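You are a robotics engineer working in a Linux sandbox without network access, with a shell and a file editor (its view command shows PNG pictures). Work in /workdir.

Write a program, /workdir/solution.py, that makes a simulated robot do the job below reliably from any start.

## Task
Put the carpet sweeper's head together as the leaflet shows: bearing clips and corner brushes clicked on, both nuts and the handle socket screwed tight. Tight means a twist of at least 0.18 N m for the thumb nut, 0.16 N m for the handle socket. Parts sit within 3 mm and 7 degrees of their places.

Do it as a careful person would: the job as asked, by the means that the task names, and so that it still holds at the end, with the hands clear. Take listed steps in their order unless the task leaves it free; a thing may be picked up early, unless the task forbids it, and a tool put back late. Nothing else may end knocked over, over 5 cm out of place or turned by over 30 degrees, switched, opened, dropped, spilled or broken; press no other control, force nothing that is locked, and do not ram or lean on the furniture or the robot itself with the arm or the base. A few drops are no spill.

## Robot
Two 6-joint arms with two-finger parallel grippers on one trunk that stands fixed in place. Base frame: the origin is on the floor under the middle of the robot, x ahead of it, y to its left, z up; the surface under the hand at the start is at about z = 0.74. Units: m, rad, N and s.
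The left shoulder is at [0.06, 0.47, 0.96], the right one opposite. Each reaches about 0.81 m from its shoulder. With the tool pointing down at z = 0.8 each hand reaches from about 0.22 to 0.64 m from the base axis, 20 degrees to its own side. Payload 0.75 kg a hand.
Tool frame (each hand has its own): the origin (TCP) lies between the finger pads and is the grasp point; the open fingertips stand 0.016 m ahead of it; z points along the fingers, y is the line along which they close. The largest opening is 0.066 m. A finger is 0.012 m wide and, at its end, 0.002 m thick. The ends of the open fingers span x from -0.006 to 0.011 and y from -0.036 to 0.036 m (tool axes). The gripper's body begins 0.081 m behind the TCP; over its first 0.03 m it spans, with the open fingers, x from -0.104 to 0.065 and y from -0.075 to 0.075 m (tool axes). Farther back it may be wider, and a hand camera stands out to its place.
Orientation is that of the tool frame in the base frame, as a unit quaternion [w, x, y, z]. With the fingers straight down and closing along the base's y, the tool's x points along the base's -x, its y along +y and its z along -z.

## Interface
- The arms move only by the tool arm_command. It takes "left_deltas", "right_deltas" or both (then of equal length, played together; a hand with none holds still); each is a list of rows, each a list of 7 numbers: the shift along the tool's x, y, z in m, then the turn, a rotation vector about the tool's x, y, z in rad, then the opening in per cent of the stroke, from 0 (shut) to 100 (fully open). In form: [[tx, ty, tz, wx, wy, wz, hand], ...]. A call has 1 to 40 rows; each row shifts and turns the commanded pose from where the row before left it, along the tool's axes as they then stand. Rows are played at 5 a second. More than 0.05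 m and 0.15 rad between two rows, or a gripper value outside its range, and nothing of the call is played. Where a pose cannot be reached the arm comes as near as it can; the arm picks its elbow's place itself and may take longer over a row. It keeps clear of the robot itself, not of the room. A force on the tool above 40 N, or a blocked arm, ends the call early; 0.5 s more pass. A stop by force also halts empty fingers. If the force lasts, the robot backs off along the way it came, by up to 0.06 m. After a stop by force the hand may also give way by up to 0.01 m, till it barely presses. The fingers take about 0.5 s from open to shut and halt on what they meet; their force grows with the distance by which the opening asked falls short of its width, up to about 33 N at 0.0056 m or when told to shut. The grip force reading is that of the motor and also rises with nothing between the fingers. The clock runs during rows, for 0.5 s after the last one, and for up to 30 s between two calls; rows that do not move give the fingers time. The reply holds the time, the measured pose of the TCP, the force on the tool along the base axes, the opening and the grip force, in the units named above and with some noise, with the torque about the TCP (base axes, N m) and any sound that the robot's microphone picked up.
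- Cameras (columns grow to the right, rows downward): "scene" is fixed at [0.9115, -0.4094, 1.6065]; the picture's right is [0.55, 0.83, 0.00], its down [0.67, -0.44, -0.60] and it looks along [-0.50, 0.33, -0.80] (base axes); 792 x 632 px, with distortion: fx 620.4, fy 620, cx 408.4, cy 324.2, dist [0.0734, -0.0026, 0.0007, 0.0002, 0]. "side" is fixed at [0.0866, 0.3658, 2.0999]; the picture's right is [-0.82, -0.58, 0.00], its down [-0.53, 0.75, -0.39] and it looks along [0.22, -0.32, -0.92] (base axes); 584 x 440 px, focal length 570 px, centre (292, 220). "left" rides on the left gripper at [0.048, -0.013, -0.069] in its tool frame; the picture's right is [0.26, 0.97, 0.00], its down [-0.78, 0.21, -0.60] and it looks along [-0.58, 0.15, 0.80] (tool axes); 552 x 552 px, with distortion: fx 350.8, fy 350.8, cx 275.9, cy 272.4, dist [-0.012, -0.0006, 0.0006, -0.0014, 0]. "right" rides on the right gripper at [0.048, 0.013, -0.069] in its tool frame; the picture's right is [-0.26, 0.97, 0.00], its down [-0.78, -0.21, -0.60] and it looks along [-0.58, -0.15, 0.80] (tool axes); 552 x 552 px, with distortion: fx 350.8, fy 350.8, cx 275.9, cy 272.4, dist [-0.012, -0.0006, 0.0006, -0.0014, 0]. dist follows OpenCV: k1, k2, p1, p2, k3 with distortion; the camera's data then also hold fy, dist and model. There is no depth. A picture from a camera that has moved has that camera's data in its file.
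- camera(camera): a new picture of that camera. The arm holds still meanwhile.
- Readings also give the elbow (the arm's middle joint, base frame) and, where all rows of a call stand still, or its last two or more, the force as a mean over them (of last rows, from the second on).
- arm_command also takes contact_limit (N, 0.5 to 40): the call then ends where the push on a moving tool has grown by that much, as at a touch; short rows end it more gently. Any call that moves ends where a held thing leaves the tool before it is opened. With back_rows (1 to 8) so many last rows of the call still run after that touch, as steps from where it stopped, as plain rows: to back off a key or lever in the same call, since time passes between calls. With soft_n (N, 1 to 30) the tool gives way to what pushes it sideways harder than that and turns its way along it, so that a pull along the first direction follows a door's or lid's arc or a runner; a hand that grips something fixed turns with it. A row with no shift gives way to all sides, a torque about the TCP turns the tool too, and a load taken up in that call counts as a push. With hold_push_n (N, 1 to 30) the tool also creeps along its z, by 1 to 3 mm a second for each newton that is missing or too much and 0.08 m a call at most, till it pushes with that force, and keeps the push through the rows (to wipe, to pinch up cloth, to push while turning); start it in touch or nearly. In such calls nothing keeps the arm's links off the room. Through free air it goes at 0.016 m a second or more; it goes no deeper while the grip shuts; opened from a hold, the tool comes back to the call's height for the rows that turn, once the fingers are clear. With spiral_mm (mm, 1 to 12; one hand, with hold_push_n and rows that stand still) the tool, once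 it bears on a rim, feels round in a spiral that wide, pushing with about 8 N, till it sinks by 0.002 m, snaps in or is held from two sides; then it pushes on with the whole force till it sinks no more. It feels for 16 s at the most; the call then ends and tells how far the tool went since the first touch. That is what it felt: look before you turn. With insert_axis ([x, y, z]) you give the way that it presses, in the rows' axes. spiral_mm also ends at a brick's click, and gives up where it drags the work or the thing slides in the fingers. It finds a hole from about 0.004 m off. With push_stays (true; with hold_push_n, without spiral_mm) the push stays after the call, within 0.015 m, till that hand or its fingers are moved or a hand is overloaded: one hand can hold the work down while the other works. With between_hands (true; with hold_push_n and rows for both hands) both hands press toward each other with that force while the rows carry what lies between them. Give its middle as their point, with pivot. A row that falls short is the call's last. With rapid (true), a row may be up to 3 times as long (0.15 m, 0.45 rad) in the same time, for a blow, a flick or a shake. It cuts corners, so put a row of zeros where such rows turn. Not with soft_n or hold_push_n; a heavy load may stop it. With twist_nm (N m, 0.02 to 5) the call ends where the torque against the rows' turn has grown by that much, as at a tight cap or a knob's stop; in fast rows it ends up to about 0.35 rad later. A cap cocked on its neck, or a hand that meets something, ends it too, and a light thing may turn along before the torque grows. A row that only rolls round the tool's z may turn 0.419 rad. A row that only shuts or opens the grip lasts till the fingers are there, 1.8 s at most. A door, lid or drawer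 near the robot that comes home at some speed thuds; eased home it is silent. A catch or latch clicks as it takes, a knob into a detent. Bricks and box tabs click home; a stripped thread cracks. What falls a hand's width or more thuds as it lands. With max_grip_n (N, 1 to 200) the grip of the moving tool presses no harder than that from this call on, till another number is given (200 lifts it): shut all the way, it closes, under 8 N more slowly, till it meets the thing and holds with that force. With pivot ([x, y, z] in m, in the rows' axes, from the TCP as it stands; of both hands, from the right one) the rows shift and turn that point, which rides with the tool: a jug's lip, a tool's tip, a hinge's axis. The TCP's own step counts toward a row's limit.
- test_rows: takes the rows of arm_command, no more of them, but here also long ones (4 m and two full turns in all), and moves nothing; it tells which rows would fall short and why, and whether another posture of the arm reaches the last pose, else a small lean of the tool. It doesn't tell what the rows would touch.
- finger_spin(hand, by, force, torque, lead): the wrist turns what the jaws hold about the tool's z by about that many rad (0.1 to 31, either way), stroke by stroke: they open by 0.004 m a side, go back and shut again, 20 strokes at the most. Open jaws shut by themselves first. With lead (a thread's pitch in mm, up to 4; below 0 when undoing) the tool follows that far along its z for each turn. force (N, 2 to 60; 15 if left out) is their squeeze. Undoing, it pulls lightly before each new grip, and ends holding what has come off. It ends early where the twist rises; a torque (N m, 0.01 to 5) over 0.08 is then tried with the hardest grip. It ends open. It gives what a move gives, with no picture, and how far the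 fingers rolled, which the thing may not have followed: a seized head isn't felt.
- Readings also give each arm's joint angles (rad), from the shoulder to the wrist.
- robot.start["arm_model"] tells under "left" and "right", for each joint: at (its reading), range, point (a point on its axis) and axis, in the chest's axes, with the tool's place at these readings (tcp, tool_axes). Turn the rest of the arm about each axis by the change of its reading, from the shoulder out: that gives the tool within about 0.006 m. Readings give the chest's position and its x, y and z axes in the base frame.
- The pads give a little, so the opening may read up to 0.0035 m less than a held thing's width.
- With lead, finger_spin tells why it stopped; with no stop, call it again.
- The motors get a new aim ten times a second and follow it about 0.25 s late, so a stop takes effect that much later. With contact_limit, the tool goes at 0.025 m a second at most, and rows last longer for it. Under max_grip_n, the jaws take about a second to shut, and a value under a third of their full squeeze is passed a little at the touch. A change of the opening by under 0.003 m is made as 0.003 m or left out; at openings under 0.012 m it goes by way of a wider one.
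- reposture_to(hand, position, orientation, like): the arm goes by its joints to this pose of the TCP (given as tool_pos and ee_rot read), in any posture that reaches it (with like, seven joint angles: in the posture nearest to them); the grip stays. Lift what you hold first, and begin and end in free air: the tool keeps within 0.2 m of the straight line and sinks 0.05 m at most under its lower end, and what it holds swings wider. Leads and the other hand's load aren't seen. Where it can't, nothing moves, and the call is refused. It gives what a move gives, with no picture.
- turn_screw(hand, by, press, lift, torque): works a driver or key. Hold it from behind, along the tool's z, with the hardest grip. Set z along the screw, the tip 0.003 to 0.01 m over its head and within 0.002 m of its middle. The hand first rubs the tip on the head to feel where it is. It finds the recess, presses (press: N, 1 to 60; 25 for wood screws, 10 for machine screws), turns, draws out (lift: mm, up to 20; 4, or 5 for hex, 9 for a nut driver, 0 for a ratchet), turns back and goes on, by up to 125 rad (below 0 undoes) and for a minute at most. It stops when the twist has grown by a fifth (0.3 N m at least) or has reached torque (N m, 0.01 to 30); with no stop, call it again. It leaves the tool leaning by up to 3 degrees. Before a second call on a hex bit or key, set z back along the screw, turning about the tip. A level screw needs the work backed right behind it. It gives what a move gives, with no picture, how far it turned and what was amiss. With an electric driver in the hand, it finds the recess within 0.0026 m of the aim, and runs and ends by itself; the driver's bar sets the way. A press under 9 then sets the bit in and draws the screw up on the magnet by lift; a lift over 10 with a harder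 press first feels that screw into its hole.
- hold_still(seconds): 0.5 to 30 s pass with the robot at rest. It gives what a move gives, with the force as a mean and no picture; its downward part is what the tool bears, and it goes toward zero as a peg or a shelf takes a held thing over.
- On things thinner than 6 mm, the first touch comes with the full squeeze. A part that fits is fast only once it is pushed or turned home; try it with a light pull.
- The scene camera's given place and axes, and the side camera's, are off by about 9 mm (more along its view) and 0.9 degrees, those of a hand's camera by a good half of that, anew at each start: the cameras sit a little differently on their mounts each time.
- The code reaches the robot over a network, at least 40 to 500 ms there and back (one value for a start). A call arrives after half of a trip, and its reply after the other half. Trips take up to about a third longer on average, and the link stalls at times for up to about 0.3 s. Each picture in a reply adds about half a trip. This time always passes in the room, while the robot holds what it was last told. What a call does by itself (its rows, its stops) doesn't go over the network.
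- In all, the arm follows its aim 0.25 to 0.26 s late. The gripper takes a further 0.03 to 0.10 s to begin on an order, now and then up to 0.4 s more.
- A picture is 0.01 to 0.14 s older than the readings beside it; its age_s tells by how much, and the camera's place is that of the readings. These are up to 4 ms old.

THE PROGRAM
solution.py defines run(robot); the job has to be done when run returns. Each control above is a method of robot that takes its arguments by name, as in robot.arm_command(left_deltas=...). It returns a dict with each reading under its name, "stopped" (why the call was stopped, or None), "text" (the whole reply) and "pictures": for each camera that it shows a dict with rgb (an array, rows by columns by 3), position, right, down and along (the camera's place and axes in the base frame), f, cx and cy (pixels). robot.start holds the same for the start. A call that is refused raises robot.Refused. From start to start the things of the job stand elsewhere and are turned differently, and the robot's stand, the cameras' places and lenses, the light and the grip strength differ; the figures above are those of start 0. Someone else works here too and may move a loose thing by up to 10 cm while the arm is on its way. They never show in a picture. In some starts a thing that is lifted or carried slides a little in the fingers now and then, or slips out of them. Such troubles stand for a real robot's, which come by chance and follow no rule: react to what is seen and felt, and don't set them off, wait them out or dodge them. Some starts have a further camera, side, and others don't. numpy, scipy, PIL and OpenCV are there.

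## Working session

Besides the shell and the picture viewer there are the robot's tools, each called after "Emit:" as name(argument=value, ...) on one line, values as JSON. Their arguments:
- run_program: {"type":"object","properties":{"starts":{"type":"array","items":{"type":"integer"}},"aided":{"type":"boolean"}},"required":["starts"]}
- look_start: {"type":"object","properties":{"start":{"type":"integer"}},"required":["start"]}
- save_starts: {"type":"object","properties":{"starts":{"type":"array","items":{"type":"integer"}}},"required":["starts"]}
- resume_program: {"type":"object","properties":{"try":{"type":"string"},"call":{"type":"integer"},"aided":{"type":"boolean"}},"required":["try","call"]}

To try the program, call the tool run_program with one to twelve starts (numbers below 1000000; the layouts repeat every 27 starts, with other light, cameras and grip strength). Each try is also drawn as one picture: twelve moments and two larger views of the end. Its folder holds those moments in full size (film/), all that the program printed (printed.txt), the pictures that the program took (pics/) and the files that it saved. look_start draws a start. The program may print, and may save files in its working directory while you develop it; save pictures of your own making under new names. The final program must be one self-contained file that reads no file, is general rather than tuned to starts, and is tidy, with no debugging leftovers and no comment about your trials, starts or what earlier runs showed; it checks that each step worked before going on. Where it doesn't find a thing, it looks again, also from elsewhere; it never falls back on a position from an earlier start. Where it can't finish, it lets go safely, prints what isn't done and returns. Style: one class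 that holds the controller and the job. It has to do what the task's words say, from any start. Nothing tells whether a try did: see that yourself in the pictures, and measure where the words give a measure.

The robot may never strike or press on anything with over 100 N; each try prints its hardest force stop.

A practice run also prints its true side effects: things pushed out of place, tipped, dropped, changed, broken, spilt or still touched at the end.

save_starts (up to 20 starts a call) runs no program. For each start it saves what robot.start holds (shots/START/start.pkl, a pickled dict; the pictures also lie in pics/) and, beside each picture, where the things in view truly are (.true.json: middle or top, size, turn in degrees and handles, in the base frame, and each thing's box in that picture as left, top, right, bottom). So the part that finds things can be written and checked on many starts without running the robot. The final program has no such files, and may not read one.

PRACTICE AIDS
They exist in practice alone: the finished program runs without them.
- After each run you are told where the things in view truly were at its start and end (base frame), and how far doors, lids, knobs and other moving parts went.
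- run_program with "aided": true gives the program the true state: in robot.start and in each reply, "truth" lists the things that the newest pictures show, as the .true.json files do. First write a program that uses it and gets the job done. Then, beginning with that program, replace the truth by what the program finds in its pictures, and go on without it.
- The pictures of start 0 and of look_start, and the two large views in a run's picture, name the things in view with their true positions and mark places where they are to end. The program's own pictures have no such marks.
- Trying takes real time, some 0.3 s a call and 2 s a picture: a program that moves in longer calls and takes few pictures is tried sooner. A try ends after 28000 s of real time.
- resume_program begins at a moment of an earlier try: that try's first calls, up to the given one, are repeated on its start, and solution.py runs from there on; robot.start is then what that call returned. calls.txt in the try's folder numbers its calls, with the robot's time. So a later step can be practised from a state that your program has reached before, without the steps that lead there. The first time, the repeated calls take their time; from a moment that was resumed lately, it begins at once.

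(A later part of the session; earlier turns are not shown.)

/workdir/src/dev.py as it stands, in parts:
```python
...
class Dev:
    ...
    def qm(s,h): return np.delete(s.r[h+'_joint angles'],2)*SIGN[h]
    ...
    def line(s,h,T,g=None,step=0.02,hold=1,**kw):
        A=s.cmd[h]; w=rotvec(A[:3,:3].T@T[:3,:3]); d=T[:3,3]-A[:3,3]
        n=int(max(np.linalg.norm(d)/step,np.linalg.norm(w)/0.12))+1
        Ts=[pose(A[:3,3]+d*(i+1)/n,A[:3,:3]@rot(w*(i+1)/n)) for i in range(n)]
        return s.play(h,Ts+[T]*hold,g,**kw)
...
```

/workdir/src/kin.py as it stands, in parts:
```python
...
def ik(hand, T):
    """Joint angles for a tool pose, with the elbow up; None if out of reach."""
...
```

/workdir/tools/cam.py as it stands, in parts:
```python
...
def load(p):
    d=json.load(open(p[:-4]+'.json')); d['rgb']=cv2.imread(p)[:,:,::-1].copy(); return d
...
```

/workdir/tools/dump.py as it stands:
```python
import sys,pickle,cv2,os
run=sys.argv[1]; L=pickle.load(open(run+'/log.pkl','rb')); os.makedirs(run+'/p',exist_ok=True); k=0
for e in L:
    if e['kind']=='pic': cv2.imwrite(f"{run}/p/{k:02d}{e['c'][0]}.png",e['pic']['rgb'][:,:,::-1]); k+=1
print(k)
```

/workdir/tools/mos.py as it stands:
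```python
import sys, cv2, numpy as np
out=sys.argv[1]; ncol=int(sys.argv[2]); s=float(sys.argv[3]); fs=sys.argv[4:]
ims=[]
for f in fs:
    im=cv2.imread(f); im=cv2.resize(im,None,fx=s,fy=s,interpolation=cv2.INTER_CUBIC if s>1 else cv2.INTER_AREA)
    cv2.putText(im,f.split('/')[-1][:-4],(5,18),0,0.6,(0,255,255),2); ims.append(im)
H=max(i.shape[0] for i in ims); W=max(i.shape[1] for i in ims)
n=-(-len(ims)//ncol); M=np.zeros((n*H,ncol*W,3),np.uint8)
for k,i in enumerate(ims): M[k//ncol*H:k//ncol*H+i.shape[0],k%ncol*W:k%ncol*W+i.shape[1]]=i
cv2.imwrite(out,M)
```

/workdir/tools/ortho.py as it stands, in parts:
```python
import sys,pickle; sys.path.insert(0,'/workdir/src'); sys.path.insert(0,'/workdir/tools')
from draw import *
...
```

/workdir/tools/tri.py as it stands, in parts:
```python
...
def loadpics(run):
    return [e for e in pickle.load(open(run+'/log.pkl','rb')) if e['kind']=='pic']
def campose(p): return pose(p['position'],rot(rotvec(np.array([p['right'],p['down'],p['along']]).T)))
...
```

Emit:
run_program(starts=[3,4], aided=true)

```text
start 3: the program ran to its end; ended at 179 s after 251 calls; force stops 0; side effects: none; picture: runs/010_start3/film.png
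truly, at the start (base frame, m): brush roller middle [0.57, -0.285, 0.773], turned 0.0 degrees; sweeper wheel middle [0.48, -0.195, 0.773], turned 0.0 degrees; sweeper wheel middle [0.48, -0.253, 0.773], turned 0.0 degrees; fluff pan middle [0.372, 0.365, 0.771], turned -90.0 degrees; brush comb middle [0.365, 0.185, 0.771], turned -90.0 degrees; sweeper wheel middle [0.48, -0.311, 0.773], turned 0.0 degrees; sweeper wheel middle [0.48, -0.369, 0.773], turned 0.0 degrees; fluff pan middle [0.302, 0.365, 0.771], turned -90.0 degrees; brush comb middle [0.305, 0.185, 0.771], turned -90.0 degrees; sweeper hood middle [0.52, 0.325, 0.772], turned -90.0 degrees; handle yoke middle [0.365, -0.035, 0.775], turned 0.0 degrees; bearing clip middle [0.426, -0.182, 0.752], turned 175.0 degrees; corner brush middle [0.295, -0.294, 0.759], turned 25.0 degrees; thumb nut middle [0.272, 0.041, 0.755], turned -177.0 degrees; bearing clip middle [0.587, -0.16, 0.752], turned 63.0 degrees; corner brush middle [0.277, -0.386, 0.759], turned 114.0 degrees
truly, at the end (base frame, m): brush roller middle [0.57, -0.285, 0.773], turned 0.0 degrees; sweeper wheel middle [0.48, -0.195, 0.773], turned 0.0 degrees; sweeper wheel middle [0.48, -0.253, 0.773], turned 0.0 degrees; fluff pan middle [0.372, 0.365, 0.771], turned -90.0 degrees; brush comb middle [0.365, 0.185, 0.771], turned -90.0 degrees; sweeper wheel middle [0.48, -0.311, 0.773], turned 0.0 degrees; sweeper wheel middle [0.48, -0.369, 0.773], turned 0.0 degrees; fluff pan middle [0.302, 0.365, 0.771], turned -90.0 degrees; brush comb middle [0.305, 0.185, 0.771], turned -90.0 degrees; sweeper hood middle [0.52, 0.325, 0.772], turned -90.0 degrees; handle yoke middle [0.365, -0.035, 0.775], turned 0.0 degrees; bearing clip middle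 [0.426, -0.182, 0.752], turned 175.0 degrees; corner brush middle [0.295, -0.294, 0.759], turned 25.0 degrees; thumb nut middle [0.272, 0.041, 0.755], turned -177.0 degrees; bearing clip middle [0.587, -0.16, 0.752], turned 63.0 degrees; corner brush middle [0.277, -0.386, 0.759], turned 114.0 degrees
1.57 every row is in reach
0.26 0.2 -1.57 right hand would fall short: row 1 (row 1: joint 6 at its end (1 is at the shoulder); short by 0.114 m and 0.716 rad; another posture of the arm reaches the last pose)
0.26 0.3 0 right hand would fall short: row 1 (row 1: joint 6 at its end (1 is at the shoulder); short by 0.217 m and 2.304 rad; another posture of the arm reaches the last pose)
0.26 0.3 1.57 every row is in reach
0.26 0.3 -1.57 right hand would fall short: row 1 (row 1: joint 6 at its end (1 is at the shoulder); short by 0.165 m and 0.768 rad; another posture of the arm reaches the last pose)
0.26 0.36 0 right hand would fall short: row 1 (row 1: joint 6 at its end (1 is at the shoulder); short by 0.257 m and 2.304 rad; another posture of the arm reaches the last pose)
0.26 0.36 1.57 every row is in reach
0.26 0.36 -1.57 right hand would fall short: row 1 (row 1: joint 6 at its end (1 is at the shoulder); short by 0.202 m and 0.803 rad; another posture of the arm reaches the last pose)
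0.26 0.42 0 right hand would fall short: row 1 (row 1: joint 6 at its end (1 is at the shoulder); short by 0.303 m and 2.321 rad; another posture of the arm reaches the last pose)
0.26 0.42 1.57 every row is in reach
0.26 0.42 -1.57 right hand would fall short: row 1 (row 1: joint 6 at its end (1 is at the shoulder); short by 0.243 m and 0.82 rad; another posture of the arm reaches the last pose)
0.26 0.5 0 right hand would fall short: row 1 (row 1: joint 6 at its end (1 is at the shoulder); short by 0.366 m and 2.339 rad; another posture of the arm reaches the last pose)
0.26 0.5 1.57 every row is in reach
0.26 0.5 -1.57 right hand would fall short: row 1 (row 1: joint 6 at its end (1 is at the shoulder); short by 0.303 m and 0.855 rad; another posture of the arm reaches the last pose)
0.26 0.58 0 right hand would fall short: row 1 (row 1: joint 6 at its end (1 is at the shoulder); short by 0.431 m and 2.356 rad; another posture of the arm reaches the last pose)
0.26 0.58 1.57 every row is in reach
0.26 0.58 -1.57 right hand would fall short: row 1 (row 1: joint 6 at its end (1 is at the shoulder); short by 0.37 m and 0.873 rad; another posture of the arm reaches the last pose)
dict_keys(['stopped', 'text', 'right hand would fall short', 'truth', 'pictures']) right hand would fall short: row 1 (row 1: joint 6 at its end (1 is at the shoulder); short by 0.37 m and 0.873 rad; another posture of the arm reaches the last pose)
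real 126.93987274169922 1798653645.3271546

start 4: the program ran to its end; ended at 174 s after 251 calls; force stops 0; side effects: none; picture: runs/010_start4/film.png
truly, at the start (base frame, m): brush roller middle [0.67, -0.285, 0.773], turned 0.0 degrees; sweeper wheel middle [0.579, -0.195, 0.773], turned 0.0 degrees; sweeper wheel middle [0.579, -0.253, 0.773], turned 0.0 degrees; fluff pan middle [0.46, 0.403, 0.771], turned 83.0 degrees; brush comb middle [0.465, 0.185, 0.771], turned -90.0 degrees; sweeper wheel middle [0.579, -0.311, 0.773], turned 0.0 degrees; sweeper wheel middle [0.579, -0.369, 0.773], turned 0.0 degrees; fluff pan middle [0.396, 0.356, 0.771], turned 87.0 degrees; brush comb middle [0.405, 0.185, 0.771], turned -90.0 degrees; sweeper hood middle [0.62, 0.325, 0.772], turned -90.0 degrees; handle yoke middle [0.465, -0.035, 0.775], turned 0.0 degrees; bearing clip middle [0.524, -0.143, 0.752], turned 12.0 degrees; corner brush middle [0.389, -0.191, 0.759], turned -169.0 degrees; thumb nut middle [0.361, -0.014, 0.749], turned -30.0 degrees; bearing clip middle [0.701, -0.137, 0.752], turned 133.0 degrees; corner brush middle [0.456, -0.358, 0.759], turned -178.0 degrees
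truly, at the end (base frame, m): brush roller middle [0.67, -0.285, 0.773], turned 0.0 degrees; sweeper wheel middle [0.579, -0.195, 0.773], turned 0.0 degrees; sweeper wheel middle [0.579, -0.253, 0.773], turned 0.0 degrees; fluff pan middle [0.46, 0.403, 0.771], turned 83.0 degrees; brush comb middle [0.465, 0.185, 0.771], turned -90.0 degrees; sweeper wheel middle [0.579, -0.311, 0.773], turned 0.0 degrees; sweeper wheel middle [0.579, -0.369, 0.773], turned 0.0 degrees; fluff pan middle [0.396, 0.356, 0.771], turned 87.0 degrees; brush comb middle [0.405, 0.185, 0.771], turned -90.0 degrees; sweeper hood middle [0.62, 0.325, 0.772], turned -90.0 degrees; handle yoke middle [0.465, -0.035, 0.775], turned 0.0 degrees; bearing clip middle [0.524, -0.143, 0.752], turned 12.0 degrees; corner brush middle [0.389, -0.191, 0.759], turned -169.0 degrees; thumb nut middle [0.361, -0.014, 0.749], turned -30.0 degrees; bearing clip middle [0.701, -0.137, 0.752], turned 133.0 degrees; corner brush middle [0.456, -0.358, 0.759], turned -178.0 degrees
57 every row is in reach
0.26 0.2 -1.57 right hand would fall short: row 1 (row 1: joint 6 at its end (1 is at the shoulder); short by 0.114 m and 0.716 rad; another posture of the arm reaches the last pose)
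0.26 0.3 0 right hand would fall short: row 1 (row 1: joint 6 at its end (1 is at the shoulder); short by 0.217 m and 2.304 rad; another posture of the arm reaches the last pose)
0.26 0.3 1.57 every row is in reach
0.26 0.3 -1.57 right hand would fall short: row 1 (row 1: joint 6 at its end (1 is at the shoulder); short by 0.165 m and 0.768 rad; another posture of the arm reaches the last pose)
0.26 0.36 0 right hand would fall short: row 1 (row 1: joint 6 at its end (1 is at the shoulder); short by 0.258 m and 2.304 rad; another posture of the arm reaches the last pose)
0.26 0.36 1.57 every row is in reach
0.26 0.36 -1.57 right hand would fall short: row 1 (row 1: joint 6 at its end (1 is at the shoulder); short by 0.203 m and 0.803 rad; another posture of the arm reaches the last pose)
0.26 0.42 0 right hand would fall short: row 1 (row 1: joint 6 at its end (1 is at the shoulder); short by 0.303 m and 2.321 rad; another posture of the arm reaches the last pose)
0.26 0.42 1.57 every row is in reach
0.26 0.42 -1.57 right hand would fall short: row 1 (row 1: joint 6 at its end (1 is at the shoulder); short by 0.244 m and 0.82 rad; another posture of the arm reaches the last pose)
0.26 0.5 0 right hand would fall short: row 1 (row 1: joint 6 at its end (1 is at the shoulder); short by 0.367 m and 2.339 rad; another posture of the arm reaches the last pose)
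0.26 0.5 1.57 every row is in reach
0.26 0.5 -1.57 right hand would fall short: row 1 (row 1: joint 6 at its end (1 is at the shoulder); short by 0.303 m and 0.855 rad; another posture of the arm reaches the last pose)
0.26 0.58 0 right hand would fall short: row 1 (row 1: joint 6 at its end (1 is at the shoulder); short by 0.431 m and 2.356 rad; another posture of the arm reaches the last pose)
0.26 0.58 1.57 every row is in reach
0.26 0.58 -1.57 right hand would fall short: row 1 (row 1: joint 6 at its end (1 is at the shoulder); short by 0.371 m and 0.873 rad; another posture of the arm reaches the last pose)
dict_keys(['stopped', 'text', 'right hand would fall short', 'truth', 'pictures']) right hand would fall short: row 1 (row 1: joint 6 at its end (1 is at the shoulder); short by 0.371 m and 0.873 rad; another posture of the arm reaches the last pose)
real 123.34783935546875 1798653645.8450208
```

```bash
cd /workdir; grep " 1.57 " runs/010_start3/printed.txt | cut -c1-190; python3 tools/dump.py runs/010_start3;python3 tools/dump.py runs/010_start4; python3 tools/mos.py v/a.png 4 0.9 runs/010_start3/p/1[2-9]*.png runs/010_start3/p/0[0246]*.png
```

```text
0.19 0.0 1.57 right hand would fall short: row 1 (row 1: the arm would meet the robot's body; short by 0.056 m and 0.471 rad; no clear posture reaches the last pose from here)
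0.19 0.2 1.57 right hand would fall short: row 1 (row 1: the arm would meet the robot's body; short by 0.057 m and 0.471 rad; no clear posture reaches the last pose from here)
0.19 0.3 1.57 right hand would fall short: row 1 (row 1: the arm would meet the robot's body; short by 0.071 m and 0.471 rad; no clear posture reaches the last pose from here)
0.19 0.36 1.57 right hand would fall short: row 1 (row 1: the arm would meet the robot's body; short by 0.083 m and 0.471 rad; no clear posture reaches the last pose from here)
0.19 0.42 1.57 right hand would fall short: row 1 (row 1: the arm would meet the robot's body; short by 0.096 m and 0.471 rad; no clear posture reaches the last pose from here)
0.19 0.5 1.57 right hand would fall short: row 1 (row 1: the arm would meet the robot's body; short by 0.117 m and 0.489 rad; no clear posture reaches the last pose from here)
0.19 0.58 1.57 right hand would fall short: row 1 (row 1: the arm would meet the robot's body; short by 0.145 m and 0.524 rad; no clear posture reaches the last pose from here)
0.21 0.0 1.57 right hand would fall short: row 1 (row 1: the arm would meet the robot's body; short by 0.038 m and 0.332 rad; no clear posture reaches the last pose from here)
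0.21 0.2 1.57 right hand would fall short: row 1 (row 1: the arm would meet the robot's body; short by 0.039 m and 0.332 rad; no clear posture reaches the last pose from here)
0.21 0.3 1.57 right hand would fall short: row 1 (row 1: the arm would meet the robot's body; short by 0.05 m and 0.349 rad; no clear posture reaches the last pose from here)
0.21 0.36 1.57 right hand would fall short: row 1 (row 1: the arm would meet the robot's body; short by 0.059 m and 0.349 rad; no clear posture reaches the last pose from here)
0.21 0.42 1.57 right hand would fall short: row 1 (row 1: the arm would meet the robot's body; short by 0.069 m and 0.349 rad; no clear posture reaches the last pose from here)
0.21 0.5 1.57 right hand would fall short: row 1 (row 1: the arm would meet the robot's body; short by 0.095 m and 0.401 rad; no clear posture reaches the last pose from here)
0.21 0.58 1.57 right hand would fall short: row 1 (row 1: the arm would meet the robot's body; short by 0.12 m and 0.436 rad; no clear posture reaches the last pose from here)
0.23 0.0 1.57 right hand would fall short: row 1 (row 1: the arm would meet the robot's body; short by 0.011 m and 0.105 rad; no clear posture reaches the last pose from here; it does 
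0.23 0.2 1.57 right hand would fall short: row 1 (row 1: the arm would meet the robot's body; short by 0.011 m and 0.105 rad; no clear posture reaches the last pose from here; it does 
0.23 0.3 1.57 right hand would fall short: row 1 (row 1: the arm would meet the robot's body; short by 0.015 m and 0.105 rad; no clear posture reaches the last pose from here; it does 
0.23 0.36 1.57 right hand would fall short: row 1 (row 1: the arm would meet the robot's body; short by 0.017 m and 0.105 rad; no clear posture reaches the last pose from here; it does 
0.23 0.42 1.57 right hand would fall short: row 1 (row 1: the arm would meet the robot's body; short by 0.02 m and 0.105 rad; no clear posture reaches the last pose from here; it does w
0.23 0.5 1.57 right hand would fall short: row 1 (row 1: the arm would meet the robot's body; short by 0.052 m and 0.227 rad; no clear posture reaches the last pose from here; it does 
0.23 0.58 1.57 right hand would fall short: row 1 (row 1: the arm would meet the robot's body; short by 0.026 m and 0.105 rad; no clear posture reaches the last pose from here; it does 
0.26 0.0 1.57 every row is in reach
0.26 0.2 1.57 every row is in reach
0.26 0.3 1.57 every row is in reach
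0.26 0.36 1.57 every row is in reach
0.26 0.42 1.57 every row is in reach
0.26 0.5 1.57 every row is in reach
0.26 0.58 1.57 every row is in reach
20
20
```

View /workdir/v/a.png

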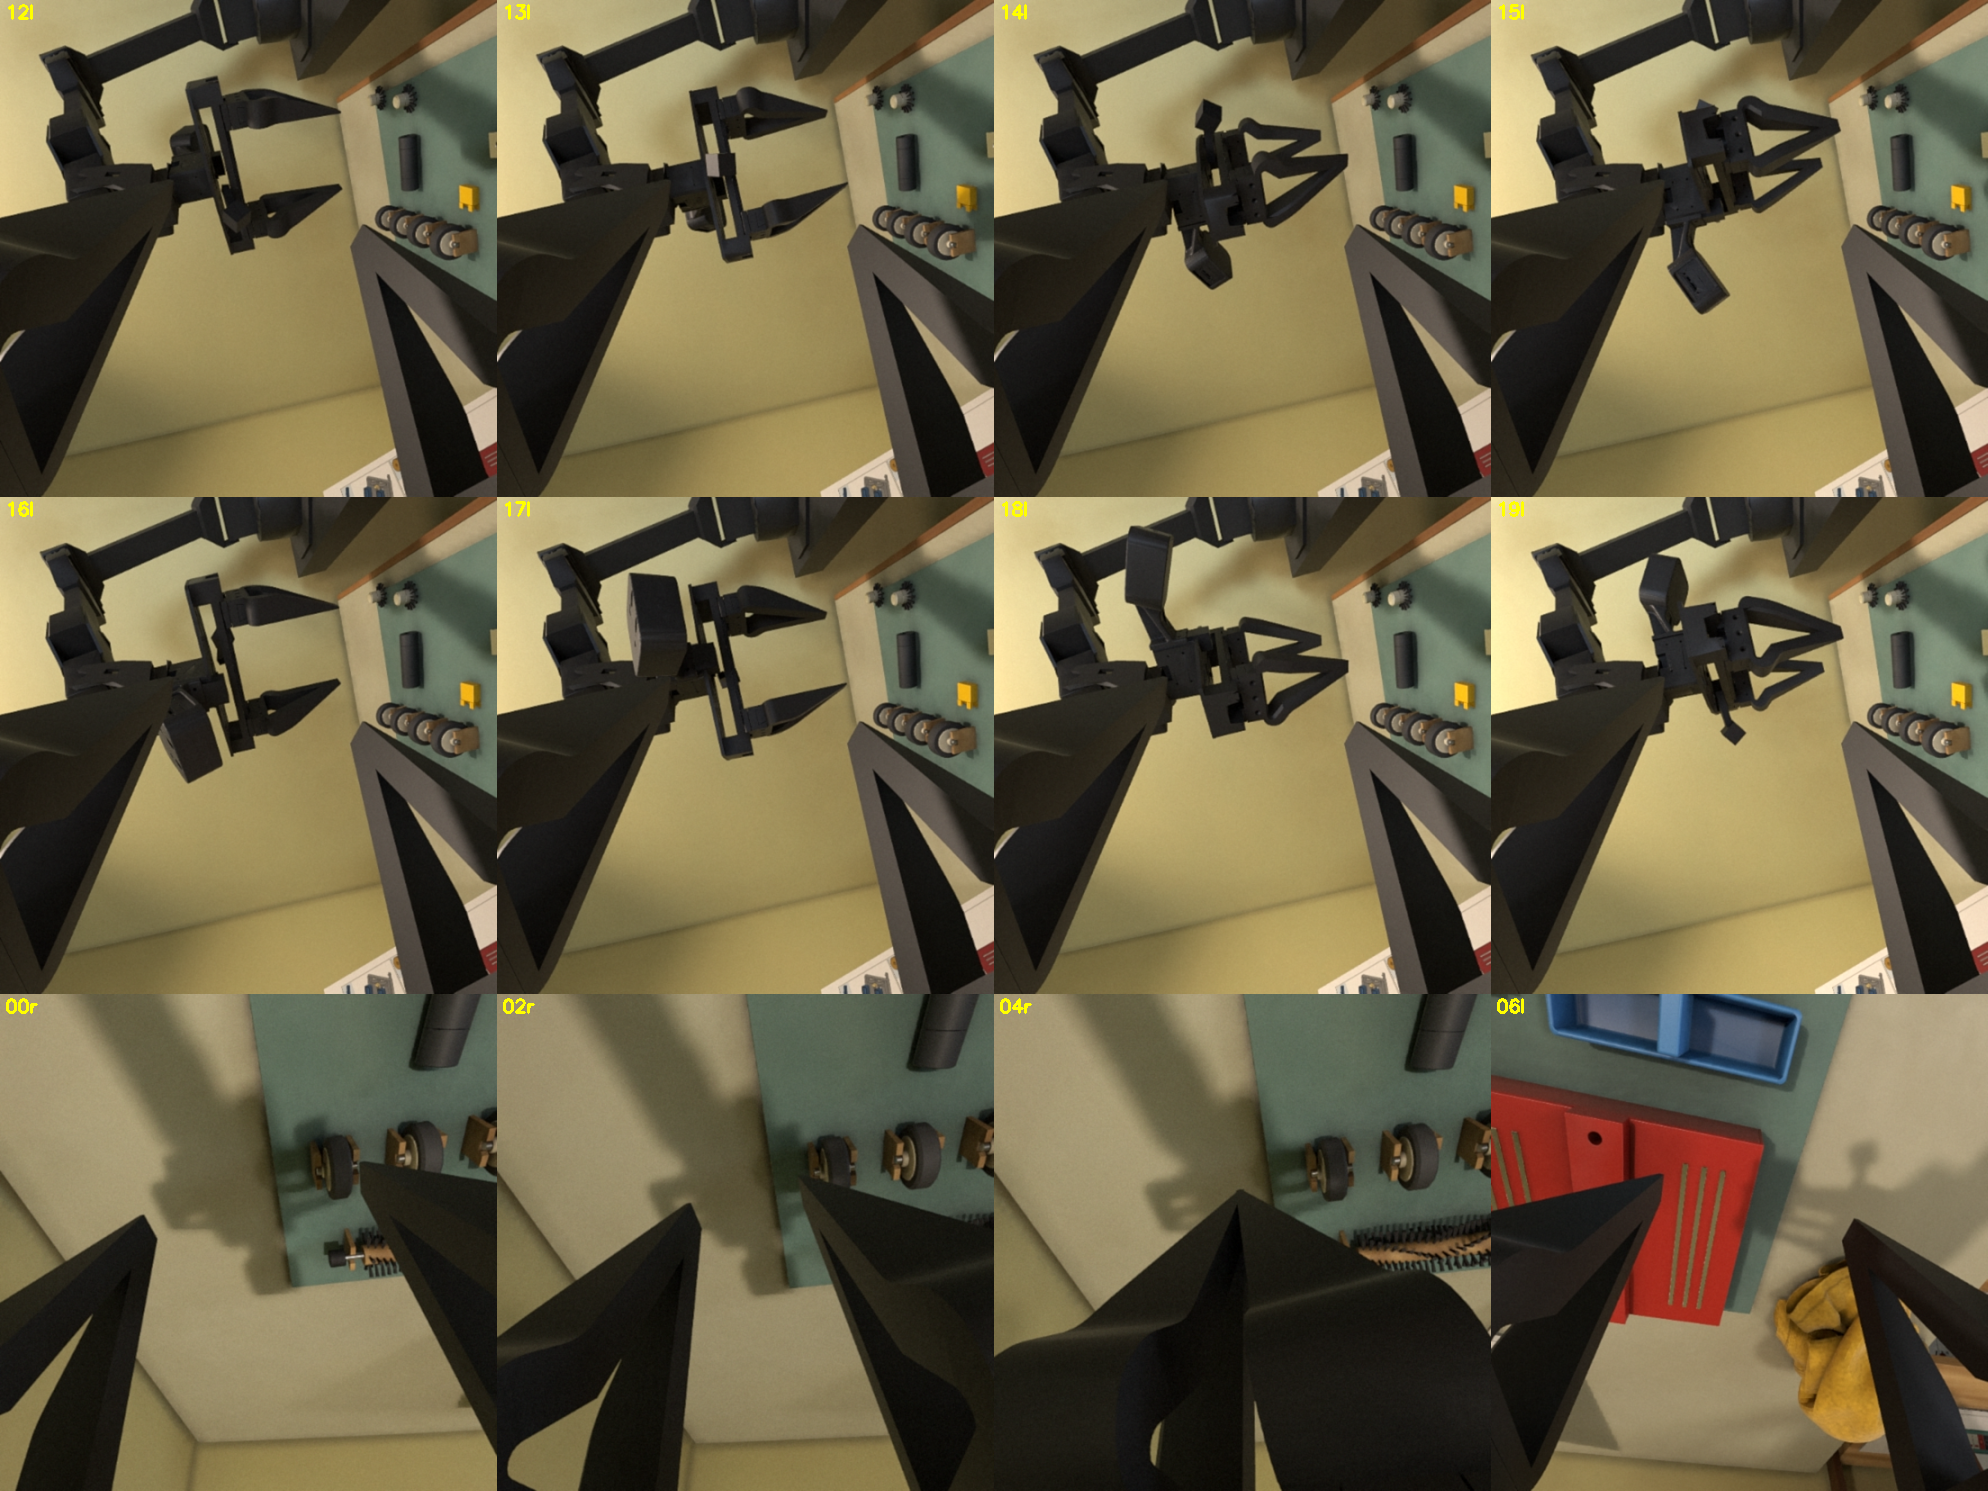

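```bash
cd /workdir; cat > /tmp/f.py <<'E'
import sys,pickle; sys.path.insert(0,'/workdir/src')
from dev import *
import matplotlib; matplotlib.use('Agg'); import matplotlib.pyplot as plt
fig,ax=plt.subplots(6,2,figsize=(20,16))
for c,run in enumerate(('runs/010_start3','runs/010_start4')):
    L=[e for e in pickle.load(open(run+'/log.pkl','rb')) if e['kind']=='move'][-123:]
    qc=np.array([ik('right',e['cmd']) for e in L]); qm=np.array([np.delete(e['r']['right_joint angles'],2) for e in L])
    base=np.repeat(qc[::41],41,0)
    for j in range(6):
        ax[j,c].plot((qc-base)[:,j]*1e3,'.-'); ax[j,c].plot((qm-base)[:,j]*1e3,'.-'); ax[j,c].plot((qc-qm)[:,j]*1e3,'g-',lw=.6); ax[j,c].grid()
    print(np.diff([e['r']['time'] for e in L])[:20])
plt.tight_layout(); plt.savefig('v/a.png',dpi=90)
print(L[5]['r']['text'])
p=[e for e in pickle.load(open(run+'/log.pkl','rb')) if e['kind']=='pic'][3]['pic']; print({k:v for k,v in p.items() if k!='rgb'})
E
python3 /tmp/f.py
```

```text
Traceback (most recent call last):
  File "/tmp/f.py", line 3, in <module>
    import matplotlib; matplotlib.use('Agg'); import matplotlib.pyplot as plt
    ^^^^^^^^^^^^^^^^^
ModuleNotFoundError: No module named 'matplotlib'
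```

View /workdir/v/a.png

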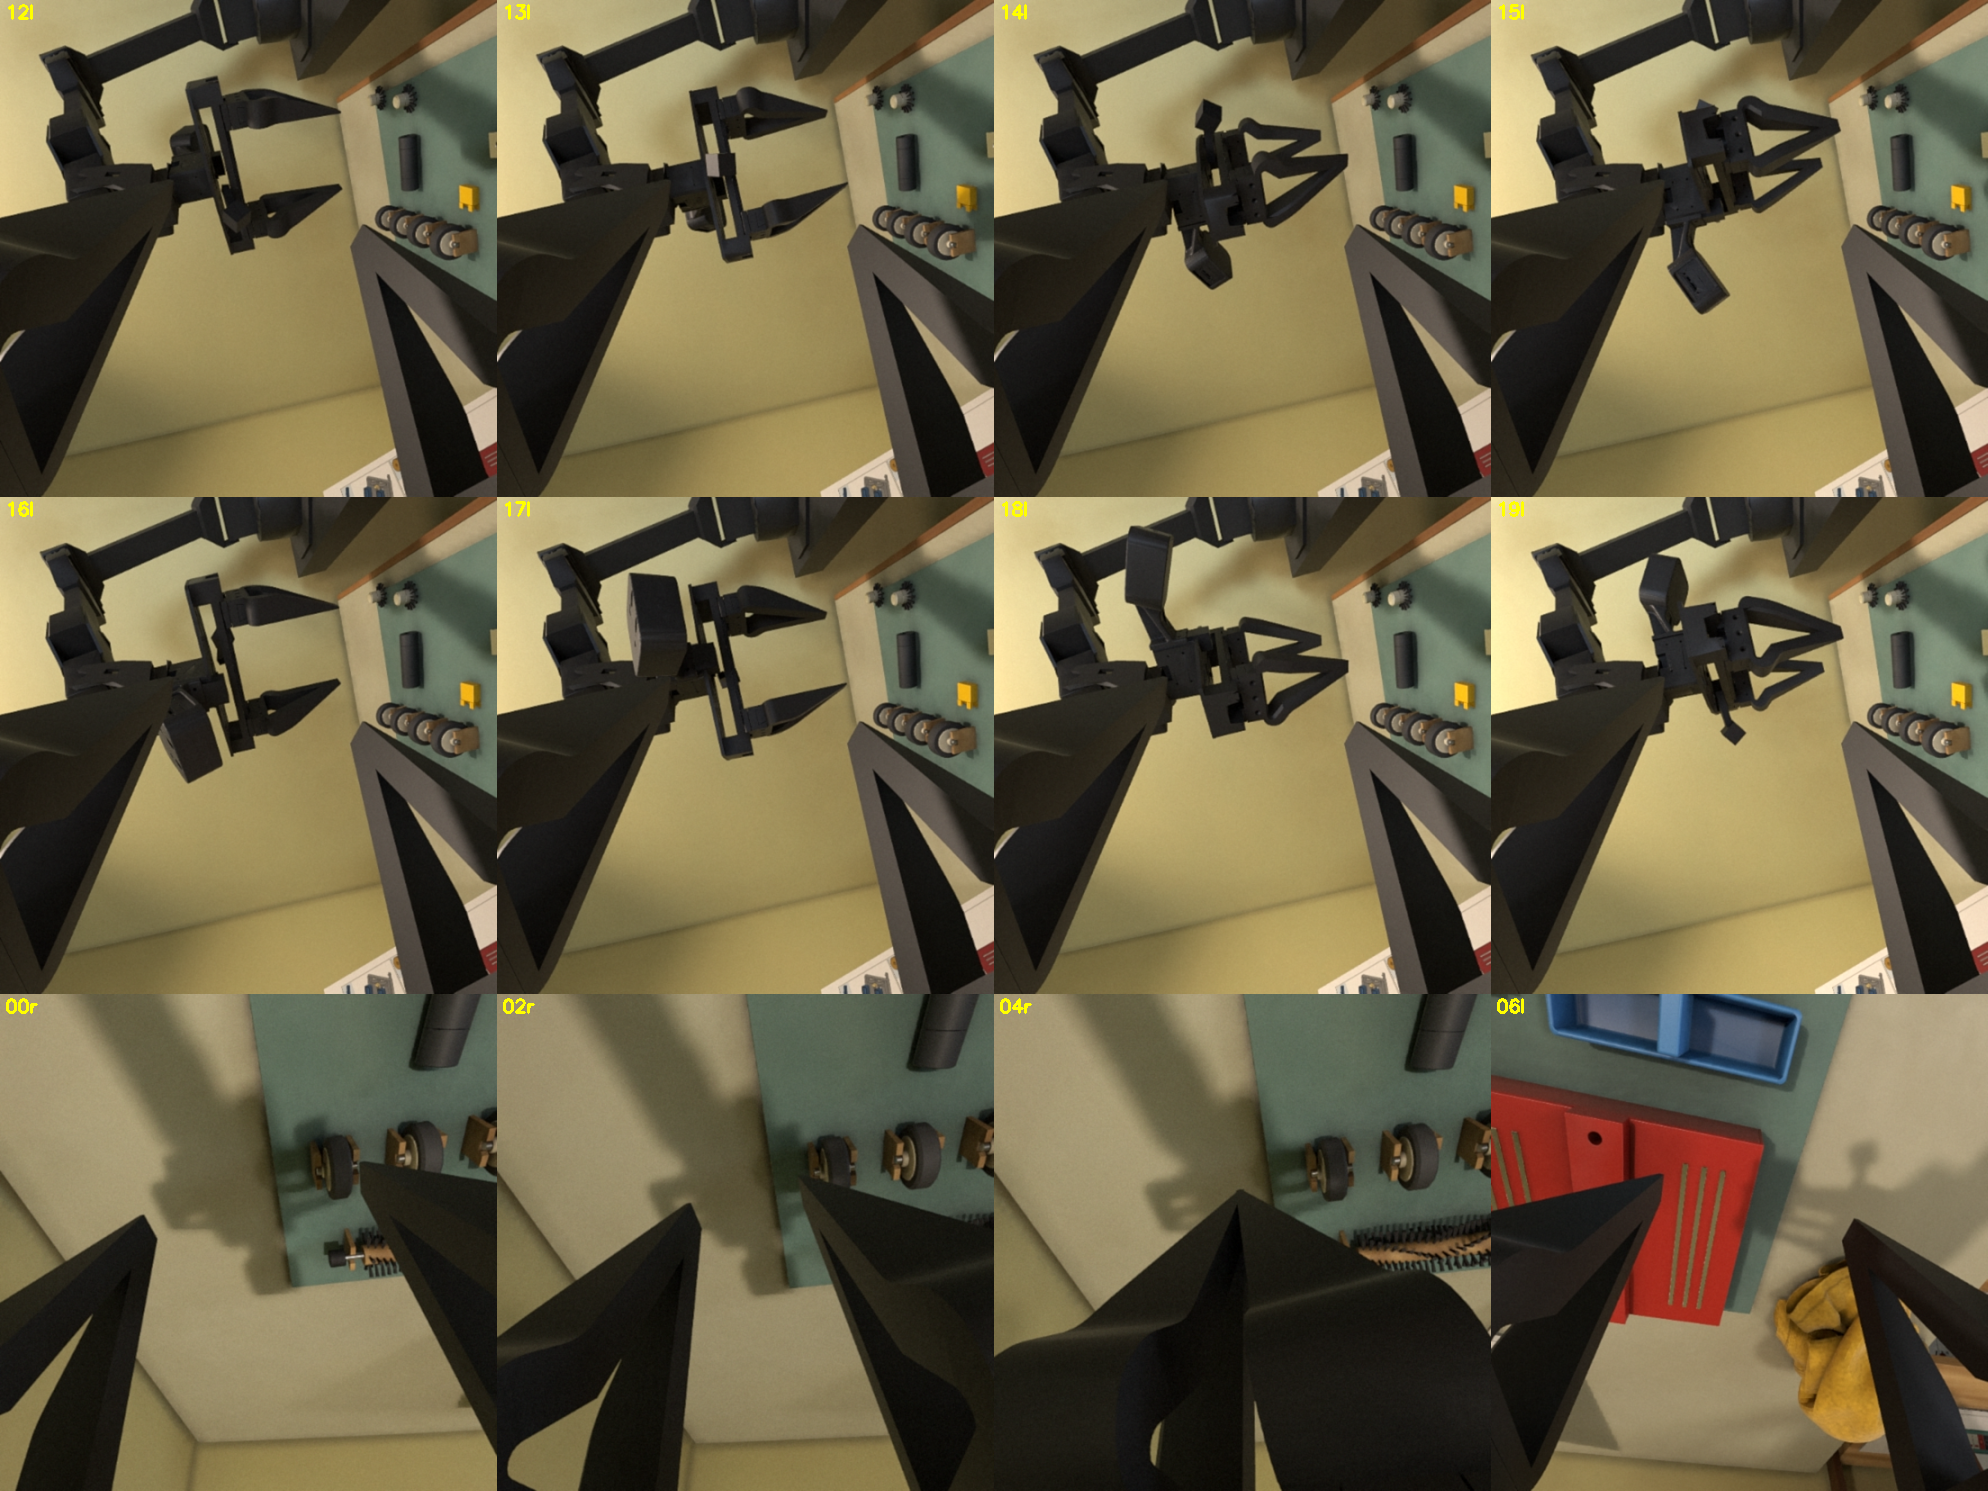

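```bash
cd /workdir; cat > tools/plot.py <<'E'
import numpy as np, cv2
COL=[(200,60,0),(0,100,255),(0,150,0),(0,0,200),(150,0,150),(0,0,0)]
def plot(series,w=950,h=260,title='',dots=False):
    "series: list of y or (x,y)"
    S=[(np.arange(len(s)),np.asarray(s)) if not isinstance(s,tuple) else (np.asarray(s[0]),np.asarray(s[1])) for s in series]
    X=np.concatenate([s[0] for s in S]); Y=np.concatenate([s[1] for s in S]); im=np.full((h,w,3),255,np.uint8)
    fx=lambda x:(45+(x-X.min())/(np.ptp(X)+1e-9)*(w-55)); fy=lambda y:(h-18-(y-Y.min())/(np.ptp(Y)+1e-9)*(h-28))
    def ticks(a):
        st=10**np.floor(np.log10(np.ptp(a)/4+1e-9)); st*=[k for k in(1,2,5,10) if np.ptp(a)/st/k<9][0]; return np.arange(np.ceil(a.min()/st),a.max()/st+1e-9)*st
    for t in ticks(Y): cv2.line(im,(45,int(fy(t))),(w,int(fy(t))),(215,)*3); cv2.putText(im,f'{t:.4g}',(0,int(fy(t))+4),0,.4,(0,0,0))
    for t in ticks(X): cv2.line(im,(int(fx(t)),0),(int(fx(t)),h-18),(215,)*3); cv2.putText(im,f'{t:.4g}',(int(fx(t))-8,h-4),0,.4,(0,0,0))
    for (x,y),c in zip(S,COL):
        p=np.stack([fx(x),fy(y)],1).astype(np.int32)
        if not dots: cv2.polylines(im,[p],False,c,1,cv2.LINE_AA)
        for q in p: cv2.circle(im,tuple(int(a) for a in q),2,c,-1)
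    cv2.putText(im,title,(50,14),0,.5,(0,0,0)); return im
def grid(rows,out='v/a.png'): cv2.imwrite(out,np.vstack([np.hstack(r) for r in rows]))
E
cat > /tmp/f.py <<'E'
import sys,pickle; sys.path.insert(0,'/workdir/src'); sys.path.insert(0,'/workdir/tools')
from dev import *
from plot import *
R=[[] for j in range(6)]
for c,run in enumerate(('runs/010_start3','runs/010_start4')):
    L=[e for e in pickle.load(open(run+'/log.pkl','rb')) if e['kind']=='move'][-123:]
    qc=np.array([ik('right',e['cmd']) for e in L]); qm=np.array([np.delete(e['r']['right_joint angles'],2) for e in L])
    base=np.repeat(qc[::41],41,0)
    for j in range(6):
        if c==0: R[j].append(plot([(qc-base)[:82,j]*1e3,(qm-base)[:82,j]*1e3],w=1100,title=f'j{j}'))
        R[j].append(plot([(np.diff(qm[k*41:k*41+41,j])*1e3,(qc-qm)[k*41+1:k*41+41,j]*1e3) for k in range(3)],w=420,dots=True))
    print(np.diff([e['r']['time'] for e in L])[:20],qc[::41])
grid(R)
print(L[5]['r']['text'])
p=[e for e in pickle.load(open(run+'/log.pkl','rb')) if e['kind']=='pic'][3]['pic']; print({k:v for k,v in p.items() if k!='rgb'})
E
python3 /tmp/f.py
```

```text
[0.8 1.3 1.  0.8 1.  0.8 1.  0.7 1.  0.8 1.  1.4 0.8 1.  0.8 1.  0.8 0.9 0.8 1. ] [[ 0.6435  0.4283  1.587  -0.0692  1.0473  0.6757]
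 [ 0.7222  0.8324  0.8673 -0.0674  1.3672  0.7333]
 [ 0.3366 -0.274   2.5137 -0.0456  0.808   0.3666]]
[0.7 1.4 0.9 0.9 0.9 0.8 1.  0.7 1.  0.7 1.  1.4 0.7 1.  0.7 1.  0.7 1.  0.8 0.9] [[ 0.6435  0.4283  1.587  -0.0692  1.0473  0.6757]
 [ 0.7222  0.8324  0.8673 -0.0674  1.3672  0.7333]
 [ 0.3366 -0.274   2.5137 -0.0456  0.808   0.3666]]
time: 63.7
left_tool_pos: [0.3301, 0.3492, 0.9456]
left_ee_rot: [-0.007, 0.001, 1.0, -0.003]
left_force: [3.3, -1.2, -0.1]
left_moment: [0.01, 0.08, 0.0]
left_width: 0.066
left_gripper_force: 0.0
left_joint angles: [0.412, -0.122, 0.0, 2.103, 0.014, 1.171, 0.403]
left_elbow: [0.0811, 0.4609, 1.265]
right_tool_pos: [0.4365, -0.2086, 0.8728]
right_ee_rot: [0.034, 0.007, 0.999, -0.016]
right_force: [-5.8, -4.5, -2.2]
right_moment: [0.1, -0.2, 0.07]
right_width: 0.0657
right_gripper_force: 0.1
right_joint angles: [0.635, 0.443, 0.0, 1.588, -0.073, 1.075, 0.681]
right_elbow: [0.207, -0.362, 1.2051]
right joints allow a turn about the tool's z of: [2.269, -3.665]
chest position: [0.0001, 0.0001, 0.9599]
chest axes: [[1.0, 0.0, 0.0], [0.0, 1.0, 0.0], [0.0, 0.0, 1.0]]
{'position': array([ 0.375 , -0.4073,  0.9905]), 'right': array([0.2531, 0.9674, 0.0069]), 'down': array([ 0.7779, -0.2077,  0.593 ]), 'along': array([ 0.5752, -0.1447, -0.8052]), 'f': 350.8, 'cx': 275.9, 'cy': 272.4, 'fy': 350.8, 'dist': array([-0.012 , -0.0006,  0.0006, -0.0014,  0.    ]), 'model': 'radial', 'age_s': 0.114}
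```

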